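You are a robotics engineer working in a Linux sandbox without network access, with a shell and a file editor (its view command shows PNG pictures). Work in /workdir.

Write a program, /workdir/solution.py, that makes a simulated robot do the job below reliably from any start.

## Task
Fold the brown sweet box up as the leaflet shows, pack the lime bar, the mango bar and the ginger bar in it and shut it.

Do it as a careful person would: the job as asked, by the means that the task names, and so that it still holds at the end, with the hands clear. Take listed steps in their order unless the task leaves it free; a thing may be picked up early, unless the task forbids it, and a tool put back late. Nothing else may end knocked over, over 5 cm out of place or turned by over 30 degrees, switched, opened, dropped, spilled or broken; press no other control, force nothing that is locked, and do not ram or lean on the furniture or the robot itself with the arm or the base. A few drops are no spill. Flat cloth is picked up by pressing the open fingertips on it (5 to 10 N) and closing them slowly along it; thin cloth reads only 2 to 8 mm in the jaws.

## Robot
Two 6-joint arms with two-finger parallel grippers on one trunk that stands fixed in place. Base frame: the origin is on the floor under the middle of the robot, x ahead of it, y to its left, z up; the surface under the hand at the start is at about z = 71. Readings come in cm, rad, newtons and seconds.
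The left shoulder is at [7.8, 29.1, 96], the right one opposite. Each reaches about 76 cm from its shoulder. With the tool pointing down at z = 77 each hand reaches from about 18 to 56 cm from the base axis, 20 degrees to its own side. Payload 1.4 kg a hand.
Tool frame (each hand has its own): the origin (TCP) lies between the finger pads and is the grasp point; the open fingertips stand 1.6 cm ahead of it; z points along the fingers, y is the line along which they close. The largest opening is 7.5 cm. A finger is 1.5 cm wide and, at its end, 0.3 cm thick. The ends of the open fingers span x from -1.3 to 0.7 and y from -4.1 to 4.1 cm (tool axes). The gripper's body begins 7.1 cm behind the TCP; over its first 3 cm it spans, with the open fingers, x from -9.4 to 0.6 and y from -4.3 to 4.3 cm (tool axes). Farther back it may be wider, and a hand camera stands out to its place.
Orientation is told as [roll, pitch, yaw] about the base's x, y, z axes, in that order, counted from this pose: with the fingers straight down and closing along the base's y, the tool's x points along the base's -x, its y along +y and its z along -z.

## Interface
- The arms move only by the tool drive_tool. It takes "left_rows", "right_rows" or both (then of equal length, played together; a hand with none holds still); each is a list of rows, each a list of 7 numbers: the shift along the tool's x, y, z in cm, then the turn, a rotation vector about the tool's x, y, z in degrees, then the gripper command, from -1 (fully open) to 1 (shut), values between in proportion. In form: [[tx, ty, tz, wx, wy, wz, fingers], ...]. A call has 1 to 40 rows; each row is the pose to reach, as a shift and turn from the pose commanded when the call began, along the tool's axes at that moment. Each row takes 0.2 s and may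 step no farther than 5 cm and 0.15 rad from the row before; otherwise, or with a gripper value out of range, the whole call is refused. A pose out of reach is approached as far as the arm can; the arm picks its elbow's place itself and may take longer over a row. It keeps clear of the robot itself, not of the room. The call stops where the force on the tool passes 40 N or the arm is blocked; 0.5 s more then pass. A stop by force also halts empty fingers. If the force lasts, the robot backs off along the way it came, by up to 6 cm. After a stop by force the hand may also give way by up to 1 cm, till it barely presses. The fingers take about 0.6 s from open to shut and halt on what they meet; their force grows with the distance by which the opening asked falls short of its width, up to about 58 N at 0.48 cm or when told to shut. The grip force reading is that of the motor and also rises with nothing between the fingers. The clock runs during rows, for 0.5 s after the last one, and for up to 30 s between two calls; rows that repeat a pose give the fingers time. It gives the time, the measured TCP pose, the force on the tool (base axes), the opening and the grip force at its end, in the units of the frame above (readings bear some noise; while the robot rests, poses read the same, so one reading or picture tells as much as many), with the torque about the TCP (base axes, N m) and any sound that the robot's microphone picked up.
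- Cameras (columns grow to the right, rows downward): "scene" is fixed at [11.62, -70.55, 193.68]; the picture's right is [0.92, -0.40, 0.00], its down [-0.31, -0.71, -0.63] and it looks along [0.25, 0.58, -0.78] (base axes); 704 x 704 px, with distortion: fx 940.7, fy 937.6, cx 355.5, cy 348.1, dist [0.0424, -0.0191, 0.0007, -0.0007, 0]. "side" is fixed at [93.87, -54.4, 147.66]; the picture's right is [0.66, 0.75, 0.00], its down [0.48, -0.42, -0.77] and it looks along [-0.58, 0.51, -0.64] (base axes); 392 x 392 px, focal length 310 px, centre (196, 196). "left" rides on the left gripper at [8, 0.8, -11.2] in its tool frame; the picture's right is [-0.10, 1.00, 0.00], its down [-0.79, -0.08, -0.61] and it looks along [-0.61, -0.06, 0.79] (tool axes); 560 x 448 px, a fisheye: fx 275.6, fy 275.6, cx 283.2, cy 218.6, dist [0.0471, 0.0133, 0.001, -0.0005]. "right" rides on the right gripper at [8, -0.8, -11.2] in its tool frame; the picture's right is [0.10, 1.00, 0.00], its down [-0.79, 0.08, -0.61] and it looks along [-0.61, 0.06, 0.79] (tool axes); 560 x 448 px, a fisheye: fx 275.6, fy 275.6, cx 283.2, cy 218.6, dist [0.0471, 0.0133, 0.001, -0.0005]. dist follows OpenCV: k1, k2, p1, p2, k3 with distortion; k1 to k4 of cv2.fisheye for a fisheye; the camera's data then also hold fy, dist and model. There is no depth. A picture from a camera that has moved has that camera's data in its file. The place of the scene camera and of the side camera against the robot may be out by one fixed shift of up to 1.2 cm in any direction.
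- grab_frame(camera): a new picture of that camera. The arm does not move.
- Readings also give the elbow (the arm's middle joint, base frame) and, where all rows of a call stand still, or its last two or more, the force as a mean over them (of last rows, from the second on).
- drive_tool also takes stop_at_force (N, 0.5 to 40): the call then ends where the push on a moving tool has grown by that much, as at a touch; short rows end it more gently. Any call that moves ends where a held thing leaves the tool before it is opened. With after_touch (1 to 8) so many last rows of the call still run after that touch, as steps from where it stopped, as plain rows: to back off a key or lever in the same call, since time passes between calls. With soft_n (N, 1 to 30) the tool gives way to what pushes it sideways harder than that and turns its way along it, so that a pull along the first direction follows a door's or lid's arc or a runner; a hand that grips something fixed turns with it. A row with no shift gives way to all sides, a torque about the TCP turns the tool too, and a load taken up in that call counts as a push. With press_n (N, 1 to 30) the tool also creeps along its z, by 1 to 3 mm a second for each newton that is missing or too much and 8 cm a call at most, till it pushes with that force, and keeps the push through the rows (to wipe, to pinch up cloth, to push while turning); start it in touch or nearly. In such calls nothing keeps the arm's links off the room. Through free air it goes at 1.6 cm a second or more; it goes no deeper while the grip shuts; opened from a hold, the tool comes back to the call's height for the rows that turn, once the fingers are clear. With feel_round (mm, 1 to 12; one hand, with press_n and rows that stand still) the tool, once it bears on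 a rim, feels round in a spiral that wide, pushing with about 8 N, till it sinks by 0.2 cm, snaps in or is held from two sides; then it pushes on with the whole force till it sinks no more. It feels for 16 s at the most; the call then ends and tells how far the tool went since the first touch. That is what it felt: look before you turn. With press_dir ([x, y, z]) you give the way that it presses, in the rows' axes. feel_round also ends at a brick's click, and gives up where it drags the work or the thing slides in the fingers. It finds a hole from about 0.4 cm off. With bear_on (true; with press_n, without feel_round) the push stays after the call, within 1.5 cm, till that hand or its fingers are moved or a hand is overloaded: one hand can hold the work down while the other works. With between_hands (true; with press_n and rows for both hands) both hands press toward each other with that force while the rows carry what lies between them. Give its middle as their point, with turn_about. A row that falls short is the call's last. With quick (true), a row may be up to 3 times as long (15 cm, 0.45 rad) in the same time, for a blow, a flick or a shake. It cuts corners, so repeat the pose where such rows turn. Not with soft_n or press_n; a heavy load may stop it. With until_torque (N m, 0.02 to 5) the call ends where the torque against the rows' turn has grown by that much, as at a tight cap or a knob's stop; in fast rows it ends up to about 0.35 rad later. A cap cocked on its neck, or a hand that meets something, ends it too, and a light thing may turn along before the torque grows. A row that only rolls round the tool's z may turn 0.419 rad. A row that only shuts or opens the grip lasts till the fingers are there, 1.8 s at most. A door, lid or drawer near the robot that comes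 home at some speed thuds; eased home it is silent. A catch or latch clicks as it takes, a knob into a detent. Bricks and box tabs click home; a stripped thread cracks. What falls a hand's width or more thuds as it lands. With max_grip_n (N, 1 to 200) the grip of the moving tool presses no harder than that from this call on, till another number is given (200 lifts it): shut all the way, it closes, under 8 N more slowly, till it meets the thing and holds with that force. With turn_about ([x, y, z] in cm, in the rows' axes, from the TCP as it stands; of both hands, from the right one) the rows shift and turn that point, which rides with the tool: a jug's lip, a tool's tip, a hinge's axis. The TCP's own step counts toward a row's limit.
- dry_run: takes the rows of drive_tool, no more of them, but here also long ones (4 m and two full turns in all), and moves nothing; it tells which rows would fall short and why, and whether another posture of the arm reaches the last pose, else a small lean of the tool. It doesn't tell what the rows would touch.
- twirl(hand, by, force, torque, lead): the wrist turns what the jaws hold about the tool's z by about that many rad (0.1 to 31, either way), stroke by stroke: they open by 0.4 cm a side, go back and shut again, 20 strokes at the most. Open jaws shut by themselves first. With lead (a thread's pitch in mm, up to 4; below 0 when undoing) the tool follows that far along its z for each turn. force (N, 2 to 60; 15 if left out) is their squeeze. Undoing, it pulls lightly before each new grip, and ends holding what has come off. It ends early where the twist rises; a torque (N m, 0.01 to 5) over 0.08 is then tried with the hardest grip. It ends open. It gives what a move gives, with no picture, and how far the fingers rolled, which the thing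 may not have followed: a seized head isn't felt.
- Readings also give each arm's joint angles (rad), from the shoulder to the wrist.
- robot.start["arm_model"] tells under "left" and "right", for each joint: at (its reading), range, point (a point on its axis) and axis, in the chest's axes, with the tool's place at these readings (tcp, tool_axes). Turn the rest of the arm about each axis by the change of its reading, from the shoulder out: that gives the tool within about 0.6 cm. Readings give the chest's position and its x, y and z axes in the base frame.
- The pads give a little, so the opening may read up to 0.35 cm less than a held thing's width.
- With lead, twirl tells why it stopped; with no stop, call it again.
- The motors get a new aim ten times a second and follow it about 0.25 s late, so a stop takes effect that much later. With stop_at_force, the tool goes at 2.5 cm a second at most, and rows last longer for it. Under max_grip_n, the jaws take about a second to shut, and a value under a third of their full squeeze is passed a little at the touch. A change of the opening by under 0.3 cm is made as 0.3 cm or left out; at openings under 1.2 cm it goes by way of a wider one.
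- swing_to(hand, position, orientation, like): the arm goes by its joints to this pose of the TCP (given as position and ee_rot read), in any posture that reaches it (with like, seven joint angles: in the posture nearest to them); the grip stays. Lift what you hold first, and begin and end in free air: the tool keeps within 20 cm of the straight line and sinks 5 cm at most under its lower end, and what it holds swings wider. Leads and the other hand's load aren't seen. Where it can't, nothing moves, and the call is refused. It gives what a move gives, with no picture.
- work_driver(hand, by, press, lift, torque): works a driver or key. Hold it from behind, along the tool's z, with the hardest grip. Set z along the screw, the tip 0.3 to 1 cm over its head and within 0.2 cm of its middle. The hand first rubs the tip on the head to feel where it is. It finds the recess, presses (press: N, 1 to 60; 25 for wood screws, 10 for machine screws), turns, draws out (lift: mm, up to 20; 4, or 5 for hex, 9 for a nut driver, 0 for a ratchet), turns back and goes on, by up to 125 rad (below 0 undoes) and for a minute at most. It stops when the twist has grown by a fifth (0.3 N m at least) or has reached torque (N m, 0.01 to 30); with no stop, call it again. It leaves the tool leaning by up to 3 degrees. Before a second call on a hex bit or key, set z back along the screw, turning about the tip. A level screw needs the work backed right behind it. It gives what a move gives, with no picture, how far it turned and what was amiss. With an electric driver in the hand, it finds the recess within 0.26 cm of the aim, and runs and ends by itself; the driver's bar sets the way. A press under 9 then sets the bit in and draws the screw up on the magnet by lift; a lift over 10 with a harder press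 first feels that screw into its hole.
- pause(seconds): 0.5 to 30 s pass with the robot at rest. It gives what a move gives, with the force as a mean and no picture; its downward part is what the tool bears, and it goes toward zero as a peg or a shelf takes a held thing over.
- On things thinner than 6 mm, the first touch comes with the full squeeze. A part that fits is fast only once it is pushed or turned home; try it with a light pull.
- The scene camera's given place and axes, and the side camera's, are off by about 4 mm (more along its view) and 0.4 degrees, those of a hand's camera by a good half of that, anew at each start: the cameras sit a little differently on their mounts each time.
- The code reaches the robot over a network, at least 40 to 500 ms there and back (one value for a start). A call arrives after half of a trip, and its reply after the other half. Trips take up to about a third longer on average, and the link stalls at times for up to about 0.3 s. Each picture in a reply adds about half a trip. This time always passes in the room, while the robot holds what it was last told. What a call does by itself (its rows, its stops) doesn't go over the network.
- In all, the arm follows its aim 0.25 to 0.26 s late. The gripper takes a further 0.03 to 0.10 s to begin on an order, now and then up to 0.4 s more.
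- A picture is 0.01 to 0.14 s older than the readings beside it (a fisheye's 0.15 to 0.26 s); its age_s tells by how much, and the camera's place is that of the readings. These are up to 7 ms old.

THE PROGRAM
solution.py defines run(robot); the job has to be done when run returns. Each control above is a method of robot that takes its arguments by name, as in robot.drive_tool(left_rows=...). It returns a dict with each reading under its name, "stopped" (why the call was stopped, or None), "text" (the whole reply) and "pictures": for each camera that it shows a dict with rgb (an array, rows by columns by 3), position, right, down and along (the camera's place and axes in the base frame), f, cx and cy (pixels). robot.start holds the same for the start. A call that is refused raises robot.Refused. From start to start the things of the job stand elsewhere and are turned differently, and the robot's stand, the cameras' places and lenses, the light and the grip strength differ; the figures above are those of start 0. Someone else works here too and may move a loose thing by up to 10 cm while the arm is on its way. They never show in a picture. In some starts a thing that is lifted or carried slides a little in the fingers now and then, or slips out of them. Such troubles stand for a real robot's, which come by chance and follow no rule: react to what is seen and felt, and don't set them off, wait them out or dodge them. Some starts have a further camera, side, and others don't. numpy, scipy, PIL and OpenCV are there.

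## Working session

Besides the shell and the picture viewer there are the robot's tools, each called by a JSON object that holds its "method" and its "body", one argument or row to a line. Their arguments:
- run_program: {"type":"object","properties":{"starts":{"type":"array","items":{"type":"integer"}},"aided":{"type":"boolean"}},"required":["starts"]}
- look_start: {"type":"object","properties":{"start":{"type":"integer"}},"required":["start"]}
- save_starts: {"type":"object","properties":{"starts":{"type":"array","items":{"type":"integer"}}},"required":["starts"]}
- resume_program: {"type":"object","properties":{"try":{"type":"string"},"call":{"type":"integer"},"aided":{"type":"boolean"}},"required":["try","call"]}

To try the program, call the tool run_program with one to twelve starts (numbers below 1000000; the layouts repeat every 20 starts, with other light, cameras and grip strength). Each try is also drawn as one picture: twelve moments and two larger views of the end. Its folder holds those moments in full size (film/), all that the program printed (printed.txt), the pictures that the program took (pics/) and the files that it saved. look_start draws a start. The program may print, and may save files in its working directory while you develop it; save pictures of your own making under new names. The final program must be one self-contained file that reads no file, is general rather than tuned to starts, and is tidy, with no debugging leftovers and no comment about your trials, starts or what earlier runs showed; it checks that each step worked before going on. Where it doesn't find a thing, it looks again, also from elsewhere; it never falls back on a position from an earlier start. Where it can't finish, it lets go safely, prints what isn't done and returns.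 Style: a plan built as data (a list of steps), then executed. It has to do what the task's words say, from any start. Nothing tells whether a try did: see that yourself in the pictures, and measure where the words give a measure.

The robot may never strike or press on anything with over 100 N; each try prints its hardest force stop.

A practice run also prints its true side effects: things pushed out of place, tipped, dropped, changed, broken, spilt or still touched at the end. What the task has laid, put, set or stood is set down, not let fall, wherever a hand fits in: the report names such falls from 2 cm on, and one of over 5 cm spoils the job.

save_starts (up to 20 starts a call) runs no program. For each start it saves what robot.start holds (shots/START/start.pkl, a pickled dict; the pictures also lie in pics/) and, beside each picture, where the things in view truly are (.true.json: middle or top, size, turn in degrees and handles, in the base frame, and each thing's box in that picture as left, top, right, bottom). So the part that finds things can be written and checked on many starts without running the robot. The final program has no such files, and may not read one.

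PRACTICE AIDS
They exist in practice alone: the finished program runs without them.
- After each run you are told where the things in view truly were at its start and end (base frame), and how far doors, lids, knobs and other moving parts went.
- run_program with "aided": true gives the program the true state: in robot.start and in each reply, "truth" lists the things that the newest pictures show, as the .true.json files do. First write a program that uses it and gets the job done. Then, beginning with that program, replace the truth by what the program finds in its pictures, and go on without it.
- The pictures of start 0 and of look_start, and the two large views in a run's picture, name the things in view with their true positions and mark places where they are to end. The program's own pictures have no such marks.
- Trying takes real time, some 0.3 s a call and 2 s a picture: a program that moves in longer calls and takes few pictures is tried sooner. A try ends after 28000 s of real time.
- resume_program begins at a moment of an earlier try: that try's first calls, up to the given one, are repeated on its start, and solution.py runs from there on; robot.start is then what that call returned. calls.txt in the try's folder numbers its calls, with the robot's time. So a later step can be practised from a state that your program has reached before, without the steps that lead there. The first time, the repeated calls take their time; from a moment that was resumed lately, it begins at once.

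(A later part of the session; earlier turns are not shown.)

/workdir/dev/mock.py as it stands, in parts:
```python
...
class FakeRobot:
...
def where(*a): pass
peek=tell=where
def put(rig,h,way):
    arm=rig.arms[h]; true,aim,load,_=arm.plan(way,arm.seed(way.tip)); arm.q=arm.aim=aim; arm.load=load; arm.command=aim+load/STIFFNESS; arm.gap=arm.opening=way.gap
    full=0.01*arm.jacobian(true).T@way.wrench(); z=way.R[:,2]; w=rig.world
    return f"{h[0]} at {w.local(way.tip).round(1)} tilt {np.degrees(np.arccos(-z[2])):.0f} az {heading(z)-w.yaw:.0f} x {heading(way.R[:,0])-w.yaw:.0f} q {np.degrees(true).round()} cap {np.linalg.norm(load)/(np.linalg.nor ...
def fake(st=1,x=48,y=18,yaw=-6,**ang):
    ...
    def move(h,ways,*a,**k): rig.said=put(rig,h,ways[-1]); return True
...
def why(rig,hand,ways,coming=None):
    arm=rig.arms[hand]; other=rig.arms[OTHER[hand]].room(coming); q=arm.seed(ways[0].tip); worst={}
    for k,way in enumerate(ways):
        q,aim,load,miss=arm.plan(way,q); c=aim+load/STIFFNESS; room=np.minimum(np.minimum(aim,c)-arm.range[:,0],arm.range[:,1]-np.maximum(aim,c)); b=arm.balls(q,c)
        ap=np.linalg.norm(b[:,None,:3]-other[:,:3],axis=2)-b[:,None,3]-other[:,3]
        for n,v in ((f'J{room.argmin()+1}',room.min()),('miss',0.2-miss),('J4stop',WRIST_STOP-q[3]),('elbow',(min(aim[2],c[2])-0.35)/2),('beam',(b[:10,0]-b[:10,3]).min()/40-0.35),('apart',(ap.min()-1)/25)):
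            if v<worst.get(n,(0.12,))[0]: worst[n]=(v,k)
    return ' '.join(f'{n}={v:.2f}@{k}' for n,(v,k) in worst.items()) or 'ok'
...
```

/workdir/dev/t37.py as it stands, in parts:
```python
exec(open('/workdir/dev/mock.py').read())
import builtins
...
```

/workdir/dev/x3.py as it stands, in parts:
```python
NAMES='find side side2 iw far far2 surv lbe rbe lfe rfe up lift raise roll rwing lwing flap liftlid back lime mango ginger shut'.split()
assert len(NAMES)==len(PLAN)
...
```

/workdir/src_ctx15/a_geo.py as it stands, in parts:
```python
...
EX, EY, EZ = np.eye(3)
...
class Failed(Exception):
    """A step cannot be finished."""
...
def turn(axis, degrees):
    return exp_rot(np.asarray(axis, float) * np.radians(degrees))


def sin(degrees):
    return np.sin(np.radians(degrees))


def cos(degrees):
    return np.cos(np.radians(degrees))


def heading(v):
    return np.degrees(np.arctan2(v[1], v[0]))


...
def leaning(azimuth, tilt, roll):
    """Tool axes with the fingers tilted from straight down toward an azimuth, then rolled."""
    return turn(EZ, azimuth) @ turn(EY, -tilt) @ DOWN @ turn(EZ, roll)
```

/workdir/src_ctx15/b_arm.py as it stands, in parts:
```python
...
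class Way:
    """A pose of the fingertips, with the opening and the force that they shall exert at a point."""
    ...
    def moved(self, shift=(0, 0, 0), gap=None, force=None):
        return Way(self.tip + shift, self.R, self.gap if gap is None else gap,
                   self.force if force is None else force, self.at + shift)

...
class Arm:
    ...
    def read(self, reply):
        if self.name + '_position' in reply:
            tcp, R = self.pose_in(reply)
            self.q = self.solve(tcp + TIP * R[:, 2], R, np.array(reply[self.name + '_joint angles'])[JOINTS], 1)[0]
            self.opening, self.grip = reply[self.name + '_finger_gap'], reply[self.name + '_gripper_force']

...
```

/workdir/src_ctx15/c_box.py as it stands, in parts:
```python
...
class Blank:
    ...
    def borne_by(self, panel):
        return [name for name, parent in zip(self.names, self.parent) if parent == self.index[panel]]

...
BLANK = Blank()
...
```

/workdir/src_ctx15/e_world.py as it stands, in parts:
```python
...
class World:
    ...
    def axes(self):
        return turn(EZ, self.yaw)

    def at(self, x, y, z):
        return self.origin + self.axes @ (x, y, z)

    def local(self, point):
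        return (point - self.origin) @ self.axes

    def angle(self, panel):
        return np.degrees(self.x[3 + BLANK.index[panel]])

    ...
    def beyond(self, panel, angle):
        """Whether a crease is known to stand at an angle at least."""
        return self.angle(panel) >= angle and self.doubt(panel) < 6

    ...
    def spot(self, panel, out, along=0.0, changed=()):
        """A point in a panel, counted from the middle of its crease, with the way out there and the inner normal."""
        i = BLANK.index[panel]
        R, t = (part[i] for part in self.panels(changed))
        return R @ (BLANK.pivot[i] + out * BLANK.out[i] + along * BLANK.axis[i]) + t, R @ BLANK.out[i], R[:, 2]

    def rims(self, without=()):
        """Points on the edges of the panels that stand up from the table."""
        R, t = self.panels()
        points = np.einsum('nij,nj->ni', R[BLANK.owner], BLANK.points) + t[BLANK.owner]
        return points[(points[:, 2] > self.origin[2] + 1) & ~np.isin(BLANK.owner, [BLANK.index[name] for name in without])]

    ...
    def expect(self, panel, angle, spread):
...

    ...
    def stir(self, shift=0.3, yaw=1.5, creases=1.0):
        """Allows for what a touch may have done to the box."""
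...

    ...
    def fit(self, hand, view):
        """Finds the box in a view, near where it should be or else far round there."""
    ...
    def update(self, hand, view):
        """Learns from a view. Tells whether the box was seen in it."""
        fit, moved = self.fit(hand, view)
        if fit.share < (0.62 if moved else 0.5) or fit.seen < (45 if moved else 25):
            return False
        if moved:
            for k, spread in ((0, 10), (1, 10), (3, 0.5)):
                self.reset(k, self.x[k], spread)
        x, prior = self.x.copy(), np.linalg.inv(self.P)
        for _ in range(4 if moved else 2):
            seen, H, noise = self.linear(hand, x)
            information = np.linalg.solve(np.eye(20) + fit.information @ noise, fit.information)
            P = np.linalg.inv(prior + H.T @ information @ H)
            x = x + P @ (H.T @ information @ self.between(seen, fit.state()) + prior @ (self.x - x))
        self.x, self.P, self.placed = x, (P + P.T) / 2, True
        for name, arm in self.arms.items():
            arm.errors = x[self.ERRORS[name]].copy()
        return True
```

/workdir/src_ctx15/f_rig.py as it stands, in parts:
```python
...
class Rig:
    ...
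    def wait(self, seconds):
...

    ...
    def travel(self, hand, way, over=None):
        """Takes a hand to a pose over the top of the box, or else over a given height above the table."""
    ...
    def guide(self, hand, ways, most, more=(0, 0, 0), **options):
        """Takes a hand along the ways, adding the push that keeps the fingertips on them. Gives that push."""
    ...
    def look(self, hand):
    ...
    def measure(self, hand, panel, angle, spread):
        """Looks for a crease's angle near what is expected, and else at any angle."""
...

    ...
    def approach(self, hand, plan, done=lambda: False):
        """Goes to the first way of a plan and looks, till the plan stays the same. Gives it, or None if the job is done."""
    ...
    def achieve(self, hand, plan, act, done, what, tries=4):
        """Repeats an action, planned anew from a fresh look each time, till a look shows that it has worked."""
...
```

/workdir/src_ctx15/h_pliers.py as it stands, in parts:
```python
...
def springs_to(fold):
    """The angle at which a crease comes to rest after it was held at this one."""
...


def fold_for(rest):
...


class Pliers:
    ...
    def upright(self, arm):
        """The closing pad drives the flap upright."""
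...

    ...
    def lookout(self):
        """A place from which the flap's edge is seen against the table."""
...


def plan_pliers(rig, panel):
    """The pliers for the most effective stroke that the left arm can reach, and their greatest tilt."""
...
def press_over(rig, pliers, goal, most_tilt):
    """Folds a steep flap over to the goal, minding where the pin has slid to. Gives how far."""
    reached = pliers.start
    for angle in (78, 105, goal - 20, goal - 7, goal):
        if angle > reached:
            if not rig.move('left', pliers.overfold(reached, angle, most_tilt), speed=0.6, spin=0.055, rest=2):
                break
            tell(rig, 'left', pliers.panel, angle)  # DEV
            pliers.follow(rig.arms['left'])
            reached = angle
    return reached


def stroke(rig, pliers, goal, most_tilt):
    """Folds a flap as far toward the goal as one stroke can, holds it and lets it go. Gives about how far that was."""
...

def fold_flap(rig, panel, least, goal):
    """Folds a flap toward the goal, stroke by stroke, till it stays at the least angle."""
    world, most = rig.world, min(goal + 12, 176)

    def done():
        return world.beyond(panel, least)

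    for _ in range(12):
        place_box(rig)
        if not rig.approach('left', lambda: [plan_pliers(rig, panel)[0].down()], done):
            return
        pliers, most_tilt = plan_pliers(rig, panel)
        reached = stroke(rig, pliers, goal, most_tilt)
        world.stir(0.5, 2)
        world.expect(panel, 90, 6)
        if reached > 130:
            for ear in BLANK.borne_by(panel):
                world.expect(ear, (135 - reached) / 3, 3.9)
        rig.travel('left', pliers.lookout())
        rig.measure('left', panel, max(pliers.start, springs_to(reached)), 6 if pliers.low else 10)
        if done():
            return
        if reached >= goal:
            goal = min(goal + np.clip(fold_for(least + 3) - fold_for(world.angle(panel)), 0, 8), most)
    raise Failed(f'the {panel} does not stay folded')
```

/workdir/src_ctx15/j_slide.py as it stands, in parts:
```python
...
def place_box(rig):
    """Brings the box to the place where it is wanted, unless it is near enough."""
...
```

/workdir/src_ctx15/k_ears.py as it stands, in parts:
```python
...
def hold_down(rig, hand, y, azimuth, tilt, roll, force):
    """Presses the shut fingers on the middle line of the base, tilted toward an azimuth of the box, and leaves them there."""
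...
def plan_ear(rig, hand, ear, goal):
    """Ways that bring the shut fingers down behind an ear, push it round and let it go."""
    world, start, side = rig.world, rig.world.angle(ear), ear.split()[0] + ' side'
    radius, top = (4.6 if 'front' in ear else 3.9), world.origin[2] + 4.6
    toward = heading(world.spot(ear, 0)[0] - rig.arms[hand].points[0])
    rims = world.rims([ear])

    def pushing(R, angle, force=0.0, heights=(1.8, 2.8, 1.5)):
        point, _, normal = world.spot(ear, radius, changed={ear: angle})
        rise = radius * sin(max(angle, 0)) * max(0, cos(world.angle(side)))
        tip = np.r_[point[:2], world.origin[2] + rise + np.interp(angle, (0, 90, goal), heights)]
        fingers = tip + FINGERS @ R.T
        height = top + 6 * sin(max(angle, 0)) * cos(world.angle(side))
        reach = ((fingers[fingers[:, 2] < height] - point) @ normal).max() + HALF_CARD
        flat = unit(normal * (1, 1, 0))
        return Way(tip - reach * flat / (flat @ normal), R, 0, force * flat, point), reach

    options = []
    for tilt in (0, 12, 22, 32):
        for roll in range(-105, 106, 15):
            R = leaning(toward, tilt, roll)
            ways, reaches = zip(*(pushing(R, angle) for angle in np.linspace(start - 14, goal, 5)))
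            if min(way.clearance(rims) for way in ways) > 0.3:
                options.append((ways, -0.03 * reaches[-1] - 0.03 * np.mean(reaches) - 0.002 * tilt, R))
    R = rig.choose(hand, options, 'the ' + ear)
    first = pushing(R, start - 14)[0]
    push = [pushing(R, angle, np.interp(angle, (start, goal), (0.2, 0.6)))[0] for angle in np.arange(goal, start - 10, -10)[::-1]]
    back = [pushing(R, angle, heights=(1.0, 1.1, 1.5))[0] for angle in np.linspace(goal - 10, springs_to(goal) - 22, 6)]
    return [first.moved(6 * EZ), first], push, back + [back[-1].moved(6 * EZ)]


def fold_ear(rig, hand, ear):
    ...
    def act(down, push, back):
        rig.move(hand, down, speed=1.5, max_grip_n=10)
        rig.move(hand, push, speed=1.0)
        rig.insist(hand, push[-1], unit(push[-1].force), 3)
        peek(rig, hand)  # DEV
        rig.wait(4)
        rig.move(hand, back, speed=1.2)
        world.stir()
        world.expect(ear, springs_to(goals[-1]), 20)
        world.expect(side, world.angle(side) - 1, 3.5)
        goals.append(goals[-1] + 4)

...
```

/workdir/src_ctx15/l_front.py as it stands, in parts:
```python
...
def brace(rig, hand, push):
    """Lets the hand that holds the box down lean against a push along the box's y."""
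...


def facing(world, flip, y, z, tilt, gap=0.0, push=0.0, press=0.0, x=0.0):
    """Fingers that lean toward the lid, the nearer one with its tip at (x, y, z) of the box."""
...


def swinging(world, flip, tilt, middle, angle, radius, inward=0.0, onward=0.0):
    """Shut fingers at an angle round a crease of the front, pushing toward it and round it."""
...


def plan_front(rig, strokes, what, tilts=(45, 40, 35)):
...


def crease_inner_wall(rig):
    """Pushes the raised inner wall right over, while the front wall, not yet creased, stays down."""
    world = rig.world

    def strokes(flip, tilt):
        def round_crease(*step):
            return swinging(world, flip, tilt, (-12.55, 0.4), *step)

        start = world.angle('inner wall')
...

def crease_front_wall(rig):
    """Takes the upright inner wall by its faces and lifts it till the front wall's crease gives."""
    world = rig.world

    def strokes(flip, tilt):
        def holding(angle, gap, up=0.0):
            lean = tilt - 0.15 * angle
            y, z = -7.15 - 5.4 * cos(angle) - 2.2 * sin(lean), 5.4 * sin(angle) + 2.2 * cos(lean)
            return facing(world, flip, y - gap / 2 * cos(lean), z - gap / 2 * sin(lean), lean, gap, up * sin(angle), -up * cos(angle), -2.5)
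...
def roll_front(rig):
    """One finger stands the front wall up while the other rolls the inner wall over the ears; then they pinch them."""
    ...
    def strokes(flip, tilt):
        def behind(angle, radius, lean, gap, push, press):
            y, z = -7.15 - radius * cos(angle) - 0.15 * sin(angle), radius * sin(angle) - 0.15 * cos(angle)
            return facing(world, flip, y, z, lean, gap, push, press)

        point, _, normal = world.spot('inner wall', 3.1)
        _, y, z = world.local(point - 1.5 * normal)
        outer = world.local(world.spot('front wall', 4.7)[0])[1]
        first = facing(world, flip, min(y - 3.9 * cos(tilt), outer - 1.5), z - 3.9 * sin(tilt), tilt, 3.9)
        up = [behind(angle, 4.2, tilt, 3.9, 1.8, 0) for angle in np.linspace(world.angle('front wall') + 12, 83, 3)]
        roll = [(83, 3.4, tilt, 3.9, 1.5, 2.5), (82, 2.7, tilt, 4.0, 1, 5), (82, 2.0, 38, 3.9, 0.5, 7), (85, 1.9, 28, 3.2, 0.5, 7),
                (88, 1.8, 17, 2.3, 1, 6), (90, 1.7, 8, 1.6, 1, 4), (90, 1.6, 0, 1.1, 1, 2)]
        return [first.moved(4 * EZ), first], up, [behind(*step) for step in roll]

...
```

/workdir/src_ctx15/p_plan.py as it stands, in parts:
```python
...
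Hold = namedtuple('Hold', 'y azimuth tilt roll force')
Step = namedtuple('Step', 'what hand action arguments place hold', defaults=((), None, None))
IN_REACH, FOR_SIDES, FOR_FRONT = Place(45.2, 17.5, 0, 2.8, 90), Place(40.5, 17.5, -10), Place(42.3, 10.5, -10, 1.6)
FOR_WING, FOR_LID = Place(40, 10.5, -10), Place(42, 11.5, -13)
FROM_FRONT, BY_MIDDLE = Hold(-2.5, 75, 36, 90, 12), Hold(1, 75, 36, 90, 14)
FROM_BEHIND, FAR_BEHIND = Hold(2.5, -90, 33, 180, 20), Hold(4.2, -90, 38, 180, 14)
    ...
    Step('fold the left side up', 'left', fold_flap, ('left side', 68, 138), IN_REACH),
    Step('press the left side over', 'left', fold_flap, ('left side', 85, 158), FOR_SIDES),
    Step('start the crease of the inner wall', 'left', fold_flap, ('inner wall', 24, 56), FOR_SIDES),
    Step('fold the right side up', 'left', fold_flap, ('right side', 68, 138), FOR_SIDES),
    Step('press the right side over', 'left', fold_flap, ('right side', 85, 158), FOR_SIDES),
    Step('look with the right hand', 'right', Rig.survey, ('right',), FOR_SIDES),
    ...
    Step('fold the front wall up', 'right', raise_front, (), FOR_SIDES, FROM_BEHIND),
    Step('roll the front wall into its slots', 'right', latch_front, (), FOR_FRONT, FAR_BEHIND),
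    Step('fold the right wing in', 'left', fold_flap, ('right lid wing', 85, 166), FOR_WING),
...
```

```bash
cd /workdir && python3 - <<'E'
import re
def sub(path,a,b,n=1):
    s=open(path).read(); assert s.count(a)>=1,(path,a); open(path,'w').write(s.replace(a,b) if n==0 else s.replace(a,b,n))
# world
sub('src/e_world.py',"if fit.share < (0.62 if moved else 0.5) or fit.seen < (45 if moved else 25):","if fit.share < (0.62 if moved else 0.5) or fit.seen < 25 or moved and fit.merit < 30:")
# pliers
sub('src/h_pliers.py',"""    for angle in (78, 105, goal - 20, goal - 7, goal):
        if angle > reached:""","""    for angle in (78, 105, goal - 20, goal - 7, goal):
        if reached < angle <= goal:""")
s=open('src/h_pliers.py').read(); k=s.index('def fold_flap')
s=s[:k]+'''def fold_once(rig, panel, goal, done=lambda: False):
    """Makes one stroke on a flap, unless it is done, and looks how it stays. Gives about how far the stroke went."""
    world = rig.world
    place_box(rig)
    if not rig.approach('left', lambda: [plan_pliers(rig, panel)[0].down()], done):
        return 0
    pliers, most_tilt = plan_pliers(rig, panel)
    reached = stroke(rig, pliers, goal, most_tilt)
    world.stir(0.5, 2)
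    world.expect(panel, 90, 6)
    if reached > 135:
        for ear in BLANK.borne_by(panel):
            world.expect(ear, 0.6 * (138 - reached), 3.9)
    rig.travel('left', pliers.lookout())
    rig.measure('left', panel, max(pliers.start, springs_to(reached)), 6 if pliers.low else 10)
    return reached


def fold_flap(rig, panel, least, goal):
    """Folds a flap toward the goal, stroke by stroke, till it stays at the least angle."""
    world, most = rig.world, min(goal + 12, 176)

    def done():
        return world.beyond(panel, least)

    for _ in range(12):
        reached = fold_once(rig, panel, goal, done)
        if done():
            return
        if reached >= goal:
            goal = min(goal + np.clip(fold_for(least + 3) - fold_for(world.angle(panel)), 0, 8), most)
    raise Failed(f'the {panel} does not stay folded')


def press_side(rig, side, goal):
    """Presses a standing side inward once more, so that it comes to rest nearer to upright."""
    for _ in range(3):
        if fold_once(rig, side, goal) >= goal - 7 and rig.world.beyond(side, 72):
            return
    raise Failed(f'the {side} does not stay upright')
'''
open('src/h_pliers.py','w').write(s)
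# ears
sub('src/k_ears.py',"    rims = world.rims([ear])\n","    rims, behind = world.rims([ear]), start - 14 if start > 25 else min(start - 14, -36)\n")
sub('src/k_ears.py',"for angle in np.linspace(start - 14, goal, 5)))","for angle in np.linspace(behind, goal, 5)))")
sub('src/k_ears.py',"-0.03 * reaches[-1] - 0.03 * np.mean(reaches)","-0.08 * reaches[-1] - 0.03 * np.mean(reaches)")
sub('src/k_ears.py',"first = pushing(R, start - 14)[0]","first = pushing(R, behind)[0]")
sub('src/k_ears.py',"for angle in np.arange(goal, start - 10, -10)[::-1]]","for angle in np.arange(goal, behind + 4, -10)[::-1]]")
sub('src/k_ears.py',"goals.append(goals[-1] + 4)","goals.append(goals[-1] + 6)")
# front
s=open('src/l_front.py').read()
a,b=s.index('def crease_inner_wall'),s.index('def crease_front_wall')
s=s[:a]+'''def push_inner_wall(rig, down, push, back, rest):
    brace(rig, 'left', 2)
    rig.move('right', down, speed=1.5, max_grip_n=10)
    rig.guide('right', push, 4, speed=0.7)
    where(rig, 'right'); peek(rig, 'right')  # DEV
    rig.wait(4)
    rig.move('right', back, speed=1.2)
    rig.world.stir(0.5)
    rig.world.expect('front wall', rig.world.angle('front wall'), 2)
    rig.world.expect('inner wall', rest, 12)


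def raise_inner_wall(rig):
    """Lets the edge of the inner wall ride up the face of the shut fingers, which keeps the front wall down."""
    world = rig.world

    def strokes(flip, tilt):
        def ramp(angle, push=0.0):
            lean = np.interp(angle, (45, 100), (tilt, 0))
            y = -13 - 4.8 * cos(angle) + (4.8 * sin(angle) - 1.1) * sin(lean - 13) / cos(lean - 13)
            return facing(world, flip, y, 1.1, lean, push=push)

        start = world.angle('inner wall')
        down = [facing(world, flip, -18.7, z, tilt) for z in (8, 1.1)]
        push = [ramp(angle, 2) for angle in (36, 48, 60, 74, 88, 100) if angle > start]
        return down, push, [ramp(angle) for angle in (85, 65, 40)] + down[::-1]

    ways = rig.approach('right', lambda: plan_front(rig, strokes, 'the inner wall', (30, 25)), lambda: world.beyond('inner wall', 60))
    if ways:
        push_inner_wall(rig, *ways, 50)
        rig.look('right')


def crease_inner_wall(rig):
    """Pushes the inner wall up and right over, while the front wall, not yet creased, stays down."""
    world = rig.world

    def strokes(flip, tilt):
        def round_crease(*step):
            return swinging(world, flip, tilt, (-12.55, 0.4), *step)

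        start = world.angle('inner wall')
        arc = [(45, 3.6, 0, 1), (62, 3.5, 0, 1.5), (82, 3.3, 0, 2), (105, 3.1, 0.3, 2), (130, 3, 0.3, 2), (150, 3, 0.3, 2)]
        _, y, _ = world.local(world.spot('inner wall', 5.0)[0])
        down = [facing(world, flip, min(y, -13) - 1.5, z, tilt) for z in (8, np.interp(start, (40, 60), (2, 2.8)))]
        back = [round_crease(angle, 3) for angle in (125, 95, 65)] + [facing(world, flip, -17, 9, tilt)]
        return down, [round_crease(*step) for step in arc if step[0] > start - 8], back

    raise_inner_wall(rig)
    rig.achieve('right', lambda: plan_front(rig, strokes, 'the inner wall'), lambda *ways: push_inner_wall(rig, *ways, 85),
                lambda: world.beyond('inner wall', 72), 'the inner wall does not stay folded', 2)


'''+s[b:]
a,b=s.index("        point, _, normal = world.spot('inner wall', 3.1)"),s.index("        roll = [(83, 3.4")
s=s[:a]+'''        start, outer = world.angle('front wall'), world.local(world.spot('wall top', 0.7)[0])[1]
        low = min(3.2, 4.7 * sin(start) - 0.5)
        first = facing(world, flip, outer - 1.2 - 4.4 * cos(tilt), low, tilt, 4.4)
        up = [facing(world, flip, outer + 0.3, low, tilt, 4.4, 1), behind(70, 3.45, tilt, 4.4, 1.5, 0), behind(83, 3.5, tilt, 4.3, 1.8, 0)]
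'''+s[b:]
s=s.replace("return [first.moved(4 * EZ), first], up,","return [first.moved(5.5 * EZ), first], up,").replace("roll = [(83, 3.4, tilt, 3.9, 1.5, 2.5)","roll = [(83, 3.3, tilt, 4.0, 1.5, 2.5)")
open('src/l_front.py','w').write(s)
sub('src/p_plan.py',"Hold(-2.5, 75, 36, 90, 12)","Hold(-4, 65, 36, 90, 12)")
sub('src/p_plan.py',"fold_flap, ('left side', 85, 158)","press_side, ('left side', 153)")
sub('src/p_plan.py',"fold_flap, ('right side', 85, 158)","press_side, ('right side', 142)")
sub('src/p_plan.py',"    Step('roll the front wall","    Step('stand the right side upright', 'left', press_side, ('right side', 90), FOR_FRONT),\n    Step('roll the front wall")
sub('dev/x3.py',"raise roll","raise nudge roll")
E
cat > dev/t38.py <<'E'
exec(open('/workdir/dev/mock.py').read())
import builtins
def print(*a,**k): pass
P=builtins.print
for x,y,yaw in ((42.3,10.5,-10),(43.6,9.5,-15),(41.2,11.8,-5),(43.6,11.8,-5)):
    rig=fake(1,x,y,yaw,left_side=86,right_side=86,left_front_ear=86,right_front_ear=86,left_back_ear=86,right_back_ear=86,front_wall=50,inner_wall=67); w=rig.world
    rig.guide=lambda h,ways,*a,**k: (rig.move(h,ways),np.zeros(3))[1]
    hold_down(rig,'left',*FAR_BEHIND); flip=roll_front(rig); P(x,y,yaw,'flip',flip)
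    for bias in (0,-6):
        way=facing(w,flip,-7.2,1.5,bias,1.1,x=-3.5); way=Way(way.tip,turn(w.axes[:,1],-40)@way.R,1.8); rig.move('left',[Way(np.array([30,40,96.]),leaning(0,0,0),0)])
        P('  pinch',bias,why(rig,'right',[way]),put(rig,'right',way))
    for psi in (-20,-35,-50):
      o=[]
      for tilt in (12,18,24):
        for roll in (-90,90):
            way=Way(w.at(5.5,-6.5,5.2),leaning(w.yaw+psi,tilt,roll),0,(0,0,-28)); s=put(rig,'left',way)
            o.append(f"t{tilt} x{heading(way.R[:,0])-w.yaw:.0f} {why(rig,'left',[way,way.moved(force=(0,0,0))])} {s[-8:]}")
      P('   psi',psi,' | '.join(o))
E
python3 dev/t38.py
```

```text
42.3 10.5 -10 flip 1.0
  pinch 0 ok r at [-3.5 -6.6  1.5] tilt 40 az 0 x 180 q [ 57.  46.  97.  19. 126.  61.] cap 0.00
  pinch -6 ok r at [-3.5 -6.7  1.4] tilt 40 az -9 x 180 q [ 58.  51.  87.  31. 129.  66.] cap 0.00
   psi -20 t12 x-110 apart=-0.11@0 cap 0.63 | t12 x70 apart=-0.20@0 cap 0.65 | t18 x-110 apart=-0.16@0 cap 0.55 | t18 x70 apart=-0.26@0 cap 0.57 | t24 x-110 apart=-0.19@0 cap 0.49 | t24 x70 apart=-0.31@0 cap 0.51
   psi -35 t12 x-125 apart=-0.13@0 cap 0.68 | t12 x55 apart=-0.26@0 cap 0.61 | t18 x-125 apart=-0.18@0 cap 0.60 | t18 x55 apart=-0.32@0 cap 0.54 | t24 x-125 apart=-0.20@0 cap 0.53 | t24 x55 apart=-0.36@0 cap 0.48
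   psi -50 t12 x-140 apart=-0.15@0 cap 0.73 | t12 x40 J6=0.09@0 apart=-0.30@0 cap 0.59 | t18 x-140 apart=-0.18@0 cap 0.66 | t18 x40 J6=0.08@0 apart=-0.33@0 cap 0.52 | t24 x-140 apart=-0.23@0 cap 0.59 | t24 x40 J6=0.08@0 apart=-0.31@0 cap 0.47
43.6 9.5 -15 flip 1.0
  pinch 0 ok r at [-3.5 -6.6  1.5] tilt 40 az 0 x 180 q [ 56.  48.  93.  24. 127.  66.] cap 0.00
  pinch -6 ok r at [-3.5 -6.7  1.4] tilt 40 az -9 x 180 q [ 57.  53.  83.  37. 130.  71.] cap 0.00
   psi -20 t12 x-110 apart=-0.10@0 cap 0.63 | t12 x70 apart=-0.20@0 cap 0.62 | t18 x-110 apart=-0.15@0 cap 0.55 | t18 x70 apart=-0.26@0 cap 0.55 | t24 x-110 apart=-0.18@0 cap 0.49 | t24 x70 apart=-0.30@0 cap 0.49
   psi -35 t12 x-125 apart=-0.12@0 cap 0.67 | t12 x55 apart=-0.25@0 cap 0.59 | t18 x-125 apart=-0.17@0 cap 0.60 | t18 x55 apart=-0.32@0 cap 0.52 | t24 x-125 apart=-0.19@0 cap 0.54 | t24 x55 apart=-0.36@0 cap 0.46
   psi -50 t12 x-140 apart=-0.14@0 cap 0.73 | t12 x40 J6=0.01@0 apart=-0.29@0 cap 0.58 | t18 x-140 apart=-0.17@0 cap 0.65 | t18 x40 J6=-0.00@0 apart=-0.33@0 cap 0.51 | t24 x-140 apart=-0.22@0 cap 0.60 | t24 x40 J6=-0.01@0 apart=-0.30@0 cap 0.46
41.2 11.8 -5 flip 1.0
  pinch 0 ok r at [-3.5 -6.6  1.5] tilt 40 az 0 x 180 q [ 58.  45.  98.  15. 125.  56.] cap 0.00
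  pinch -6 ok r at [-3.5 -6.7  1.4] tilt 40 az -9 x 180 q [ 59.  50.  89.  27. 128.  61.] cap 0.00
   psi -20 t12 x-110 apart=-0.12@0 cap 0.64 | t12 x70 apart=-0.21@0 cap 0.68 | t18 x-110 apart=-0.17@0 cap 0.56 | t18 x70 apart=-0.27@0 cap 0.60 | t24 x-110 apart=-0.19@0 cap 0.50 | t24 x70 apart=-0.31@0 cap 0.53
   psi -35 t12 x-125 apart=-0.14@0 cap 0.69 | t12 x55 apart=-0.26@0 cap 0.64 | t18 x-125 apart=-0.19@0 cap 0.60 | t18 x55 apart=-0.33@0 cap 0.56 | t24 x-125 apart=-0.20@0 cap 0.54 | t24 x55 apart=-0.35@0 cap 0.49
   psi -50 t12 x-140 apart=-0.16@0 cap 0.74 | t12 x40 apart=-0.30@0 cap 0.61 | t18 x-140 apart=-0.19@0 cap 0.66 | t18 x40 apart=-0.32@0 cap 0.54 | t24 x-140 apart=-0.23@0 cap 0.60 | t24 x40 apart=-0.31@0 cap 0.48
43.6 11.8 -5 flip 1.0
  pinch 0 ok r at [-3.5 -6.6  1.5] tilt 40 az 0 x 180 q [ 55.  47.  95.  15. 124.  53.] cap 0.00
  pinch -6 ok r at [-3.5 -6.7  1.4] tilt 40 az -9 x 180 q [ 56.  52.  85.  27. 128.  58.] cap 0.00
   psi -20 t12 x-110 apart=-0.11@0 cap 0.62 | t12 x70 apart=-0.20@0 cap 0.65 | t18 x-110 apart=-0.16@0 cap 0.54 | t18 x70 apart=-0.26@0 cap 0.57 | t24 x-110 apart=-0.18@0 cap 0.48 | t24 x70 apart=-0.31@0 cap 0.51
   psi -35 t12 x-125 apart=-0.13@0 cap 0.66 | t12 x55 apart=-0.26@0 cap 0.61 | t18 x-125 apart=-0.18@0 cap 0.58 | t18 x55 apart=-0.32@0 cap 0.53 | t24 x-125 apart=-0.19@0 cap 0.52 | t24 x55 apart=-0.36@0 cap 0.48
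   psi -50 t12 x-140 apart=-0.16@0 cap 0.71 | t12 x40 apart=-0.29@0 cap 0.59 | t18 x-140 apart=-0.18@0 cap 0.64 | t18 x40 apart=-0.32@0 cap 0.52 | t24 x-140 apart=-0.23@0 cap 0.58 | t24 x40 J6=0.12@0 apart=-0.31@0 cap 0.46
```

```bash
cd /workdir && ls src dev && wc -l src/*.py
```

```text
dev:
bench.py
bench2.py
bench3.py
chg.py
d_fit_old.py
e1.py
e10.py
e11.py
e12.py
e2.py
e3.py
e4.py
e5.py
e6.py
e7.py
e8.py
e9.py
e_world_old.py
ev.py
guard.py
harness.py
kin.py
lg.py
lib.py
mk.py
mk.sh
mock.py
model.py
o.sh
ov.py
p.sh
pics.py
sheet.py
sides.py
st.py
st.sh
sum.py
t1.py
t10.py
t11.py
t12.py
t13.py
t14.py
t15.py
t16.py
t17.py
t18.py
t19.py
t2.py
t20.py
t21.py
t22.py
t23.py
t24.py
t25.py
t26.py
t27.py
t28.py
t29.py
t3.py
t30.py
t31.py
t32.py
t33.py
t34.py
t35.py
t36.py
t37.py
t38.py
t4.py
t5.py
t6.py
t7.py
t8.py
t9.py
tr.py
util.py
vis0.py
wide.py
x1.py
x2.py
x3.py
x4.py
x5.py
x6.py
x7.py
xcal.py
xlib.py

src:
a_geo.py
b_arm.py
c_box.py
d_fit.py
e_world.py
f_rig.py
h_pliers.py
j_slide.py
k_ears.py
l_front.py
m_lid.py
n_bars.py
o_shut.py
p_plan.py
    76 src/a_geo.py
   212 src/b_arm.py
   131 src/c_box.py
   253 src/d_fit.py
   146 src/e_world.py
   253 src/f_rig.py
   237 src/h_pliers.py
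    74 src/j_slide.py
    81 src/k_ears.py
   252 src/l_front.py
    85 src/m_lid.py
   201 src/n_bars.py
    91 src/o_shut.py
   105 src/p_plan.py
  2197 total
```

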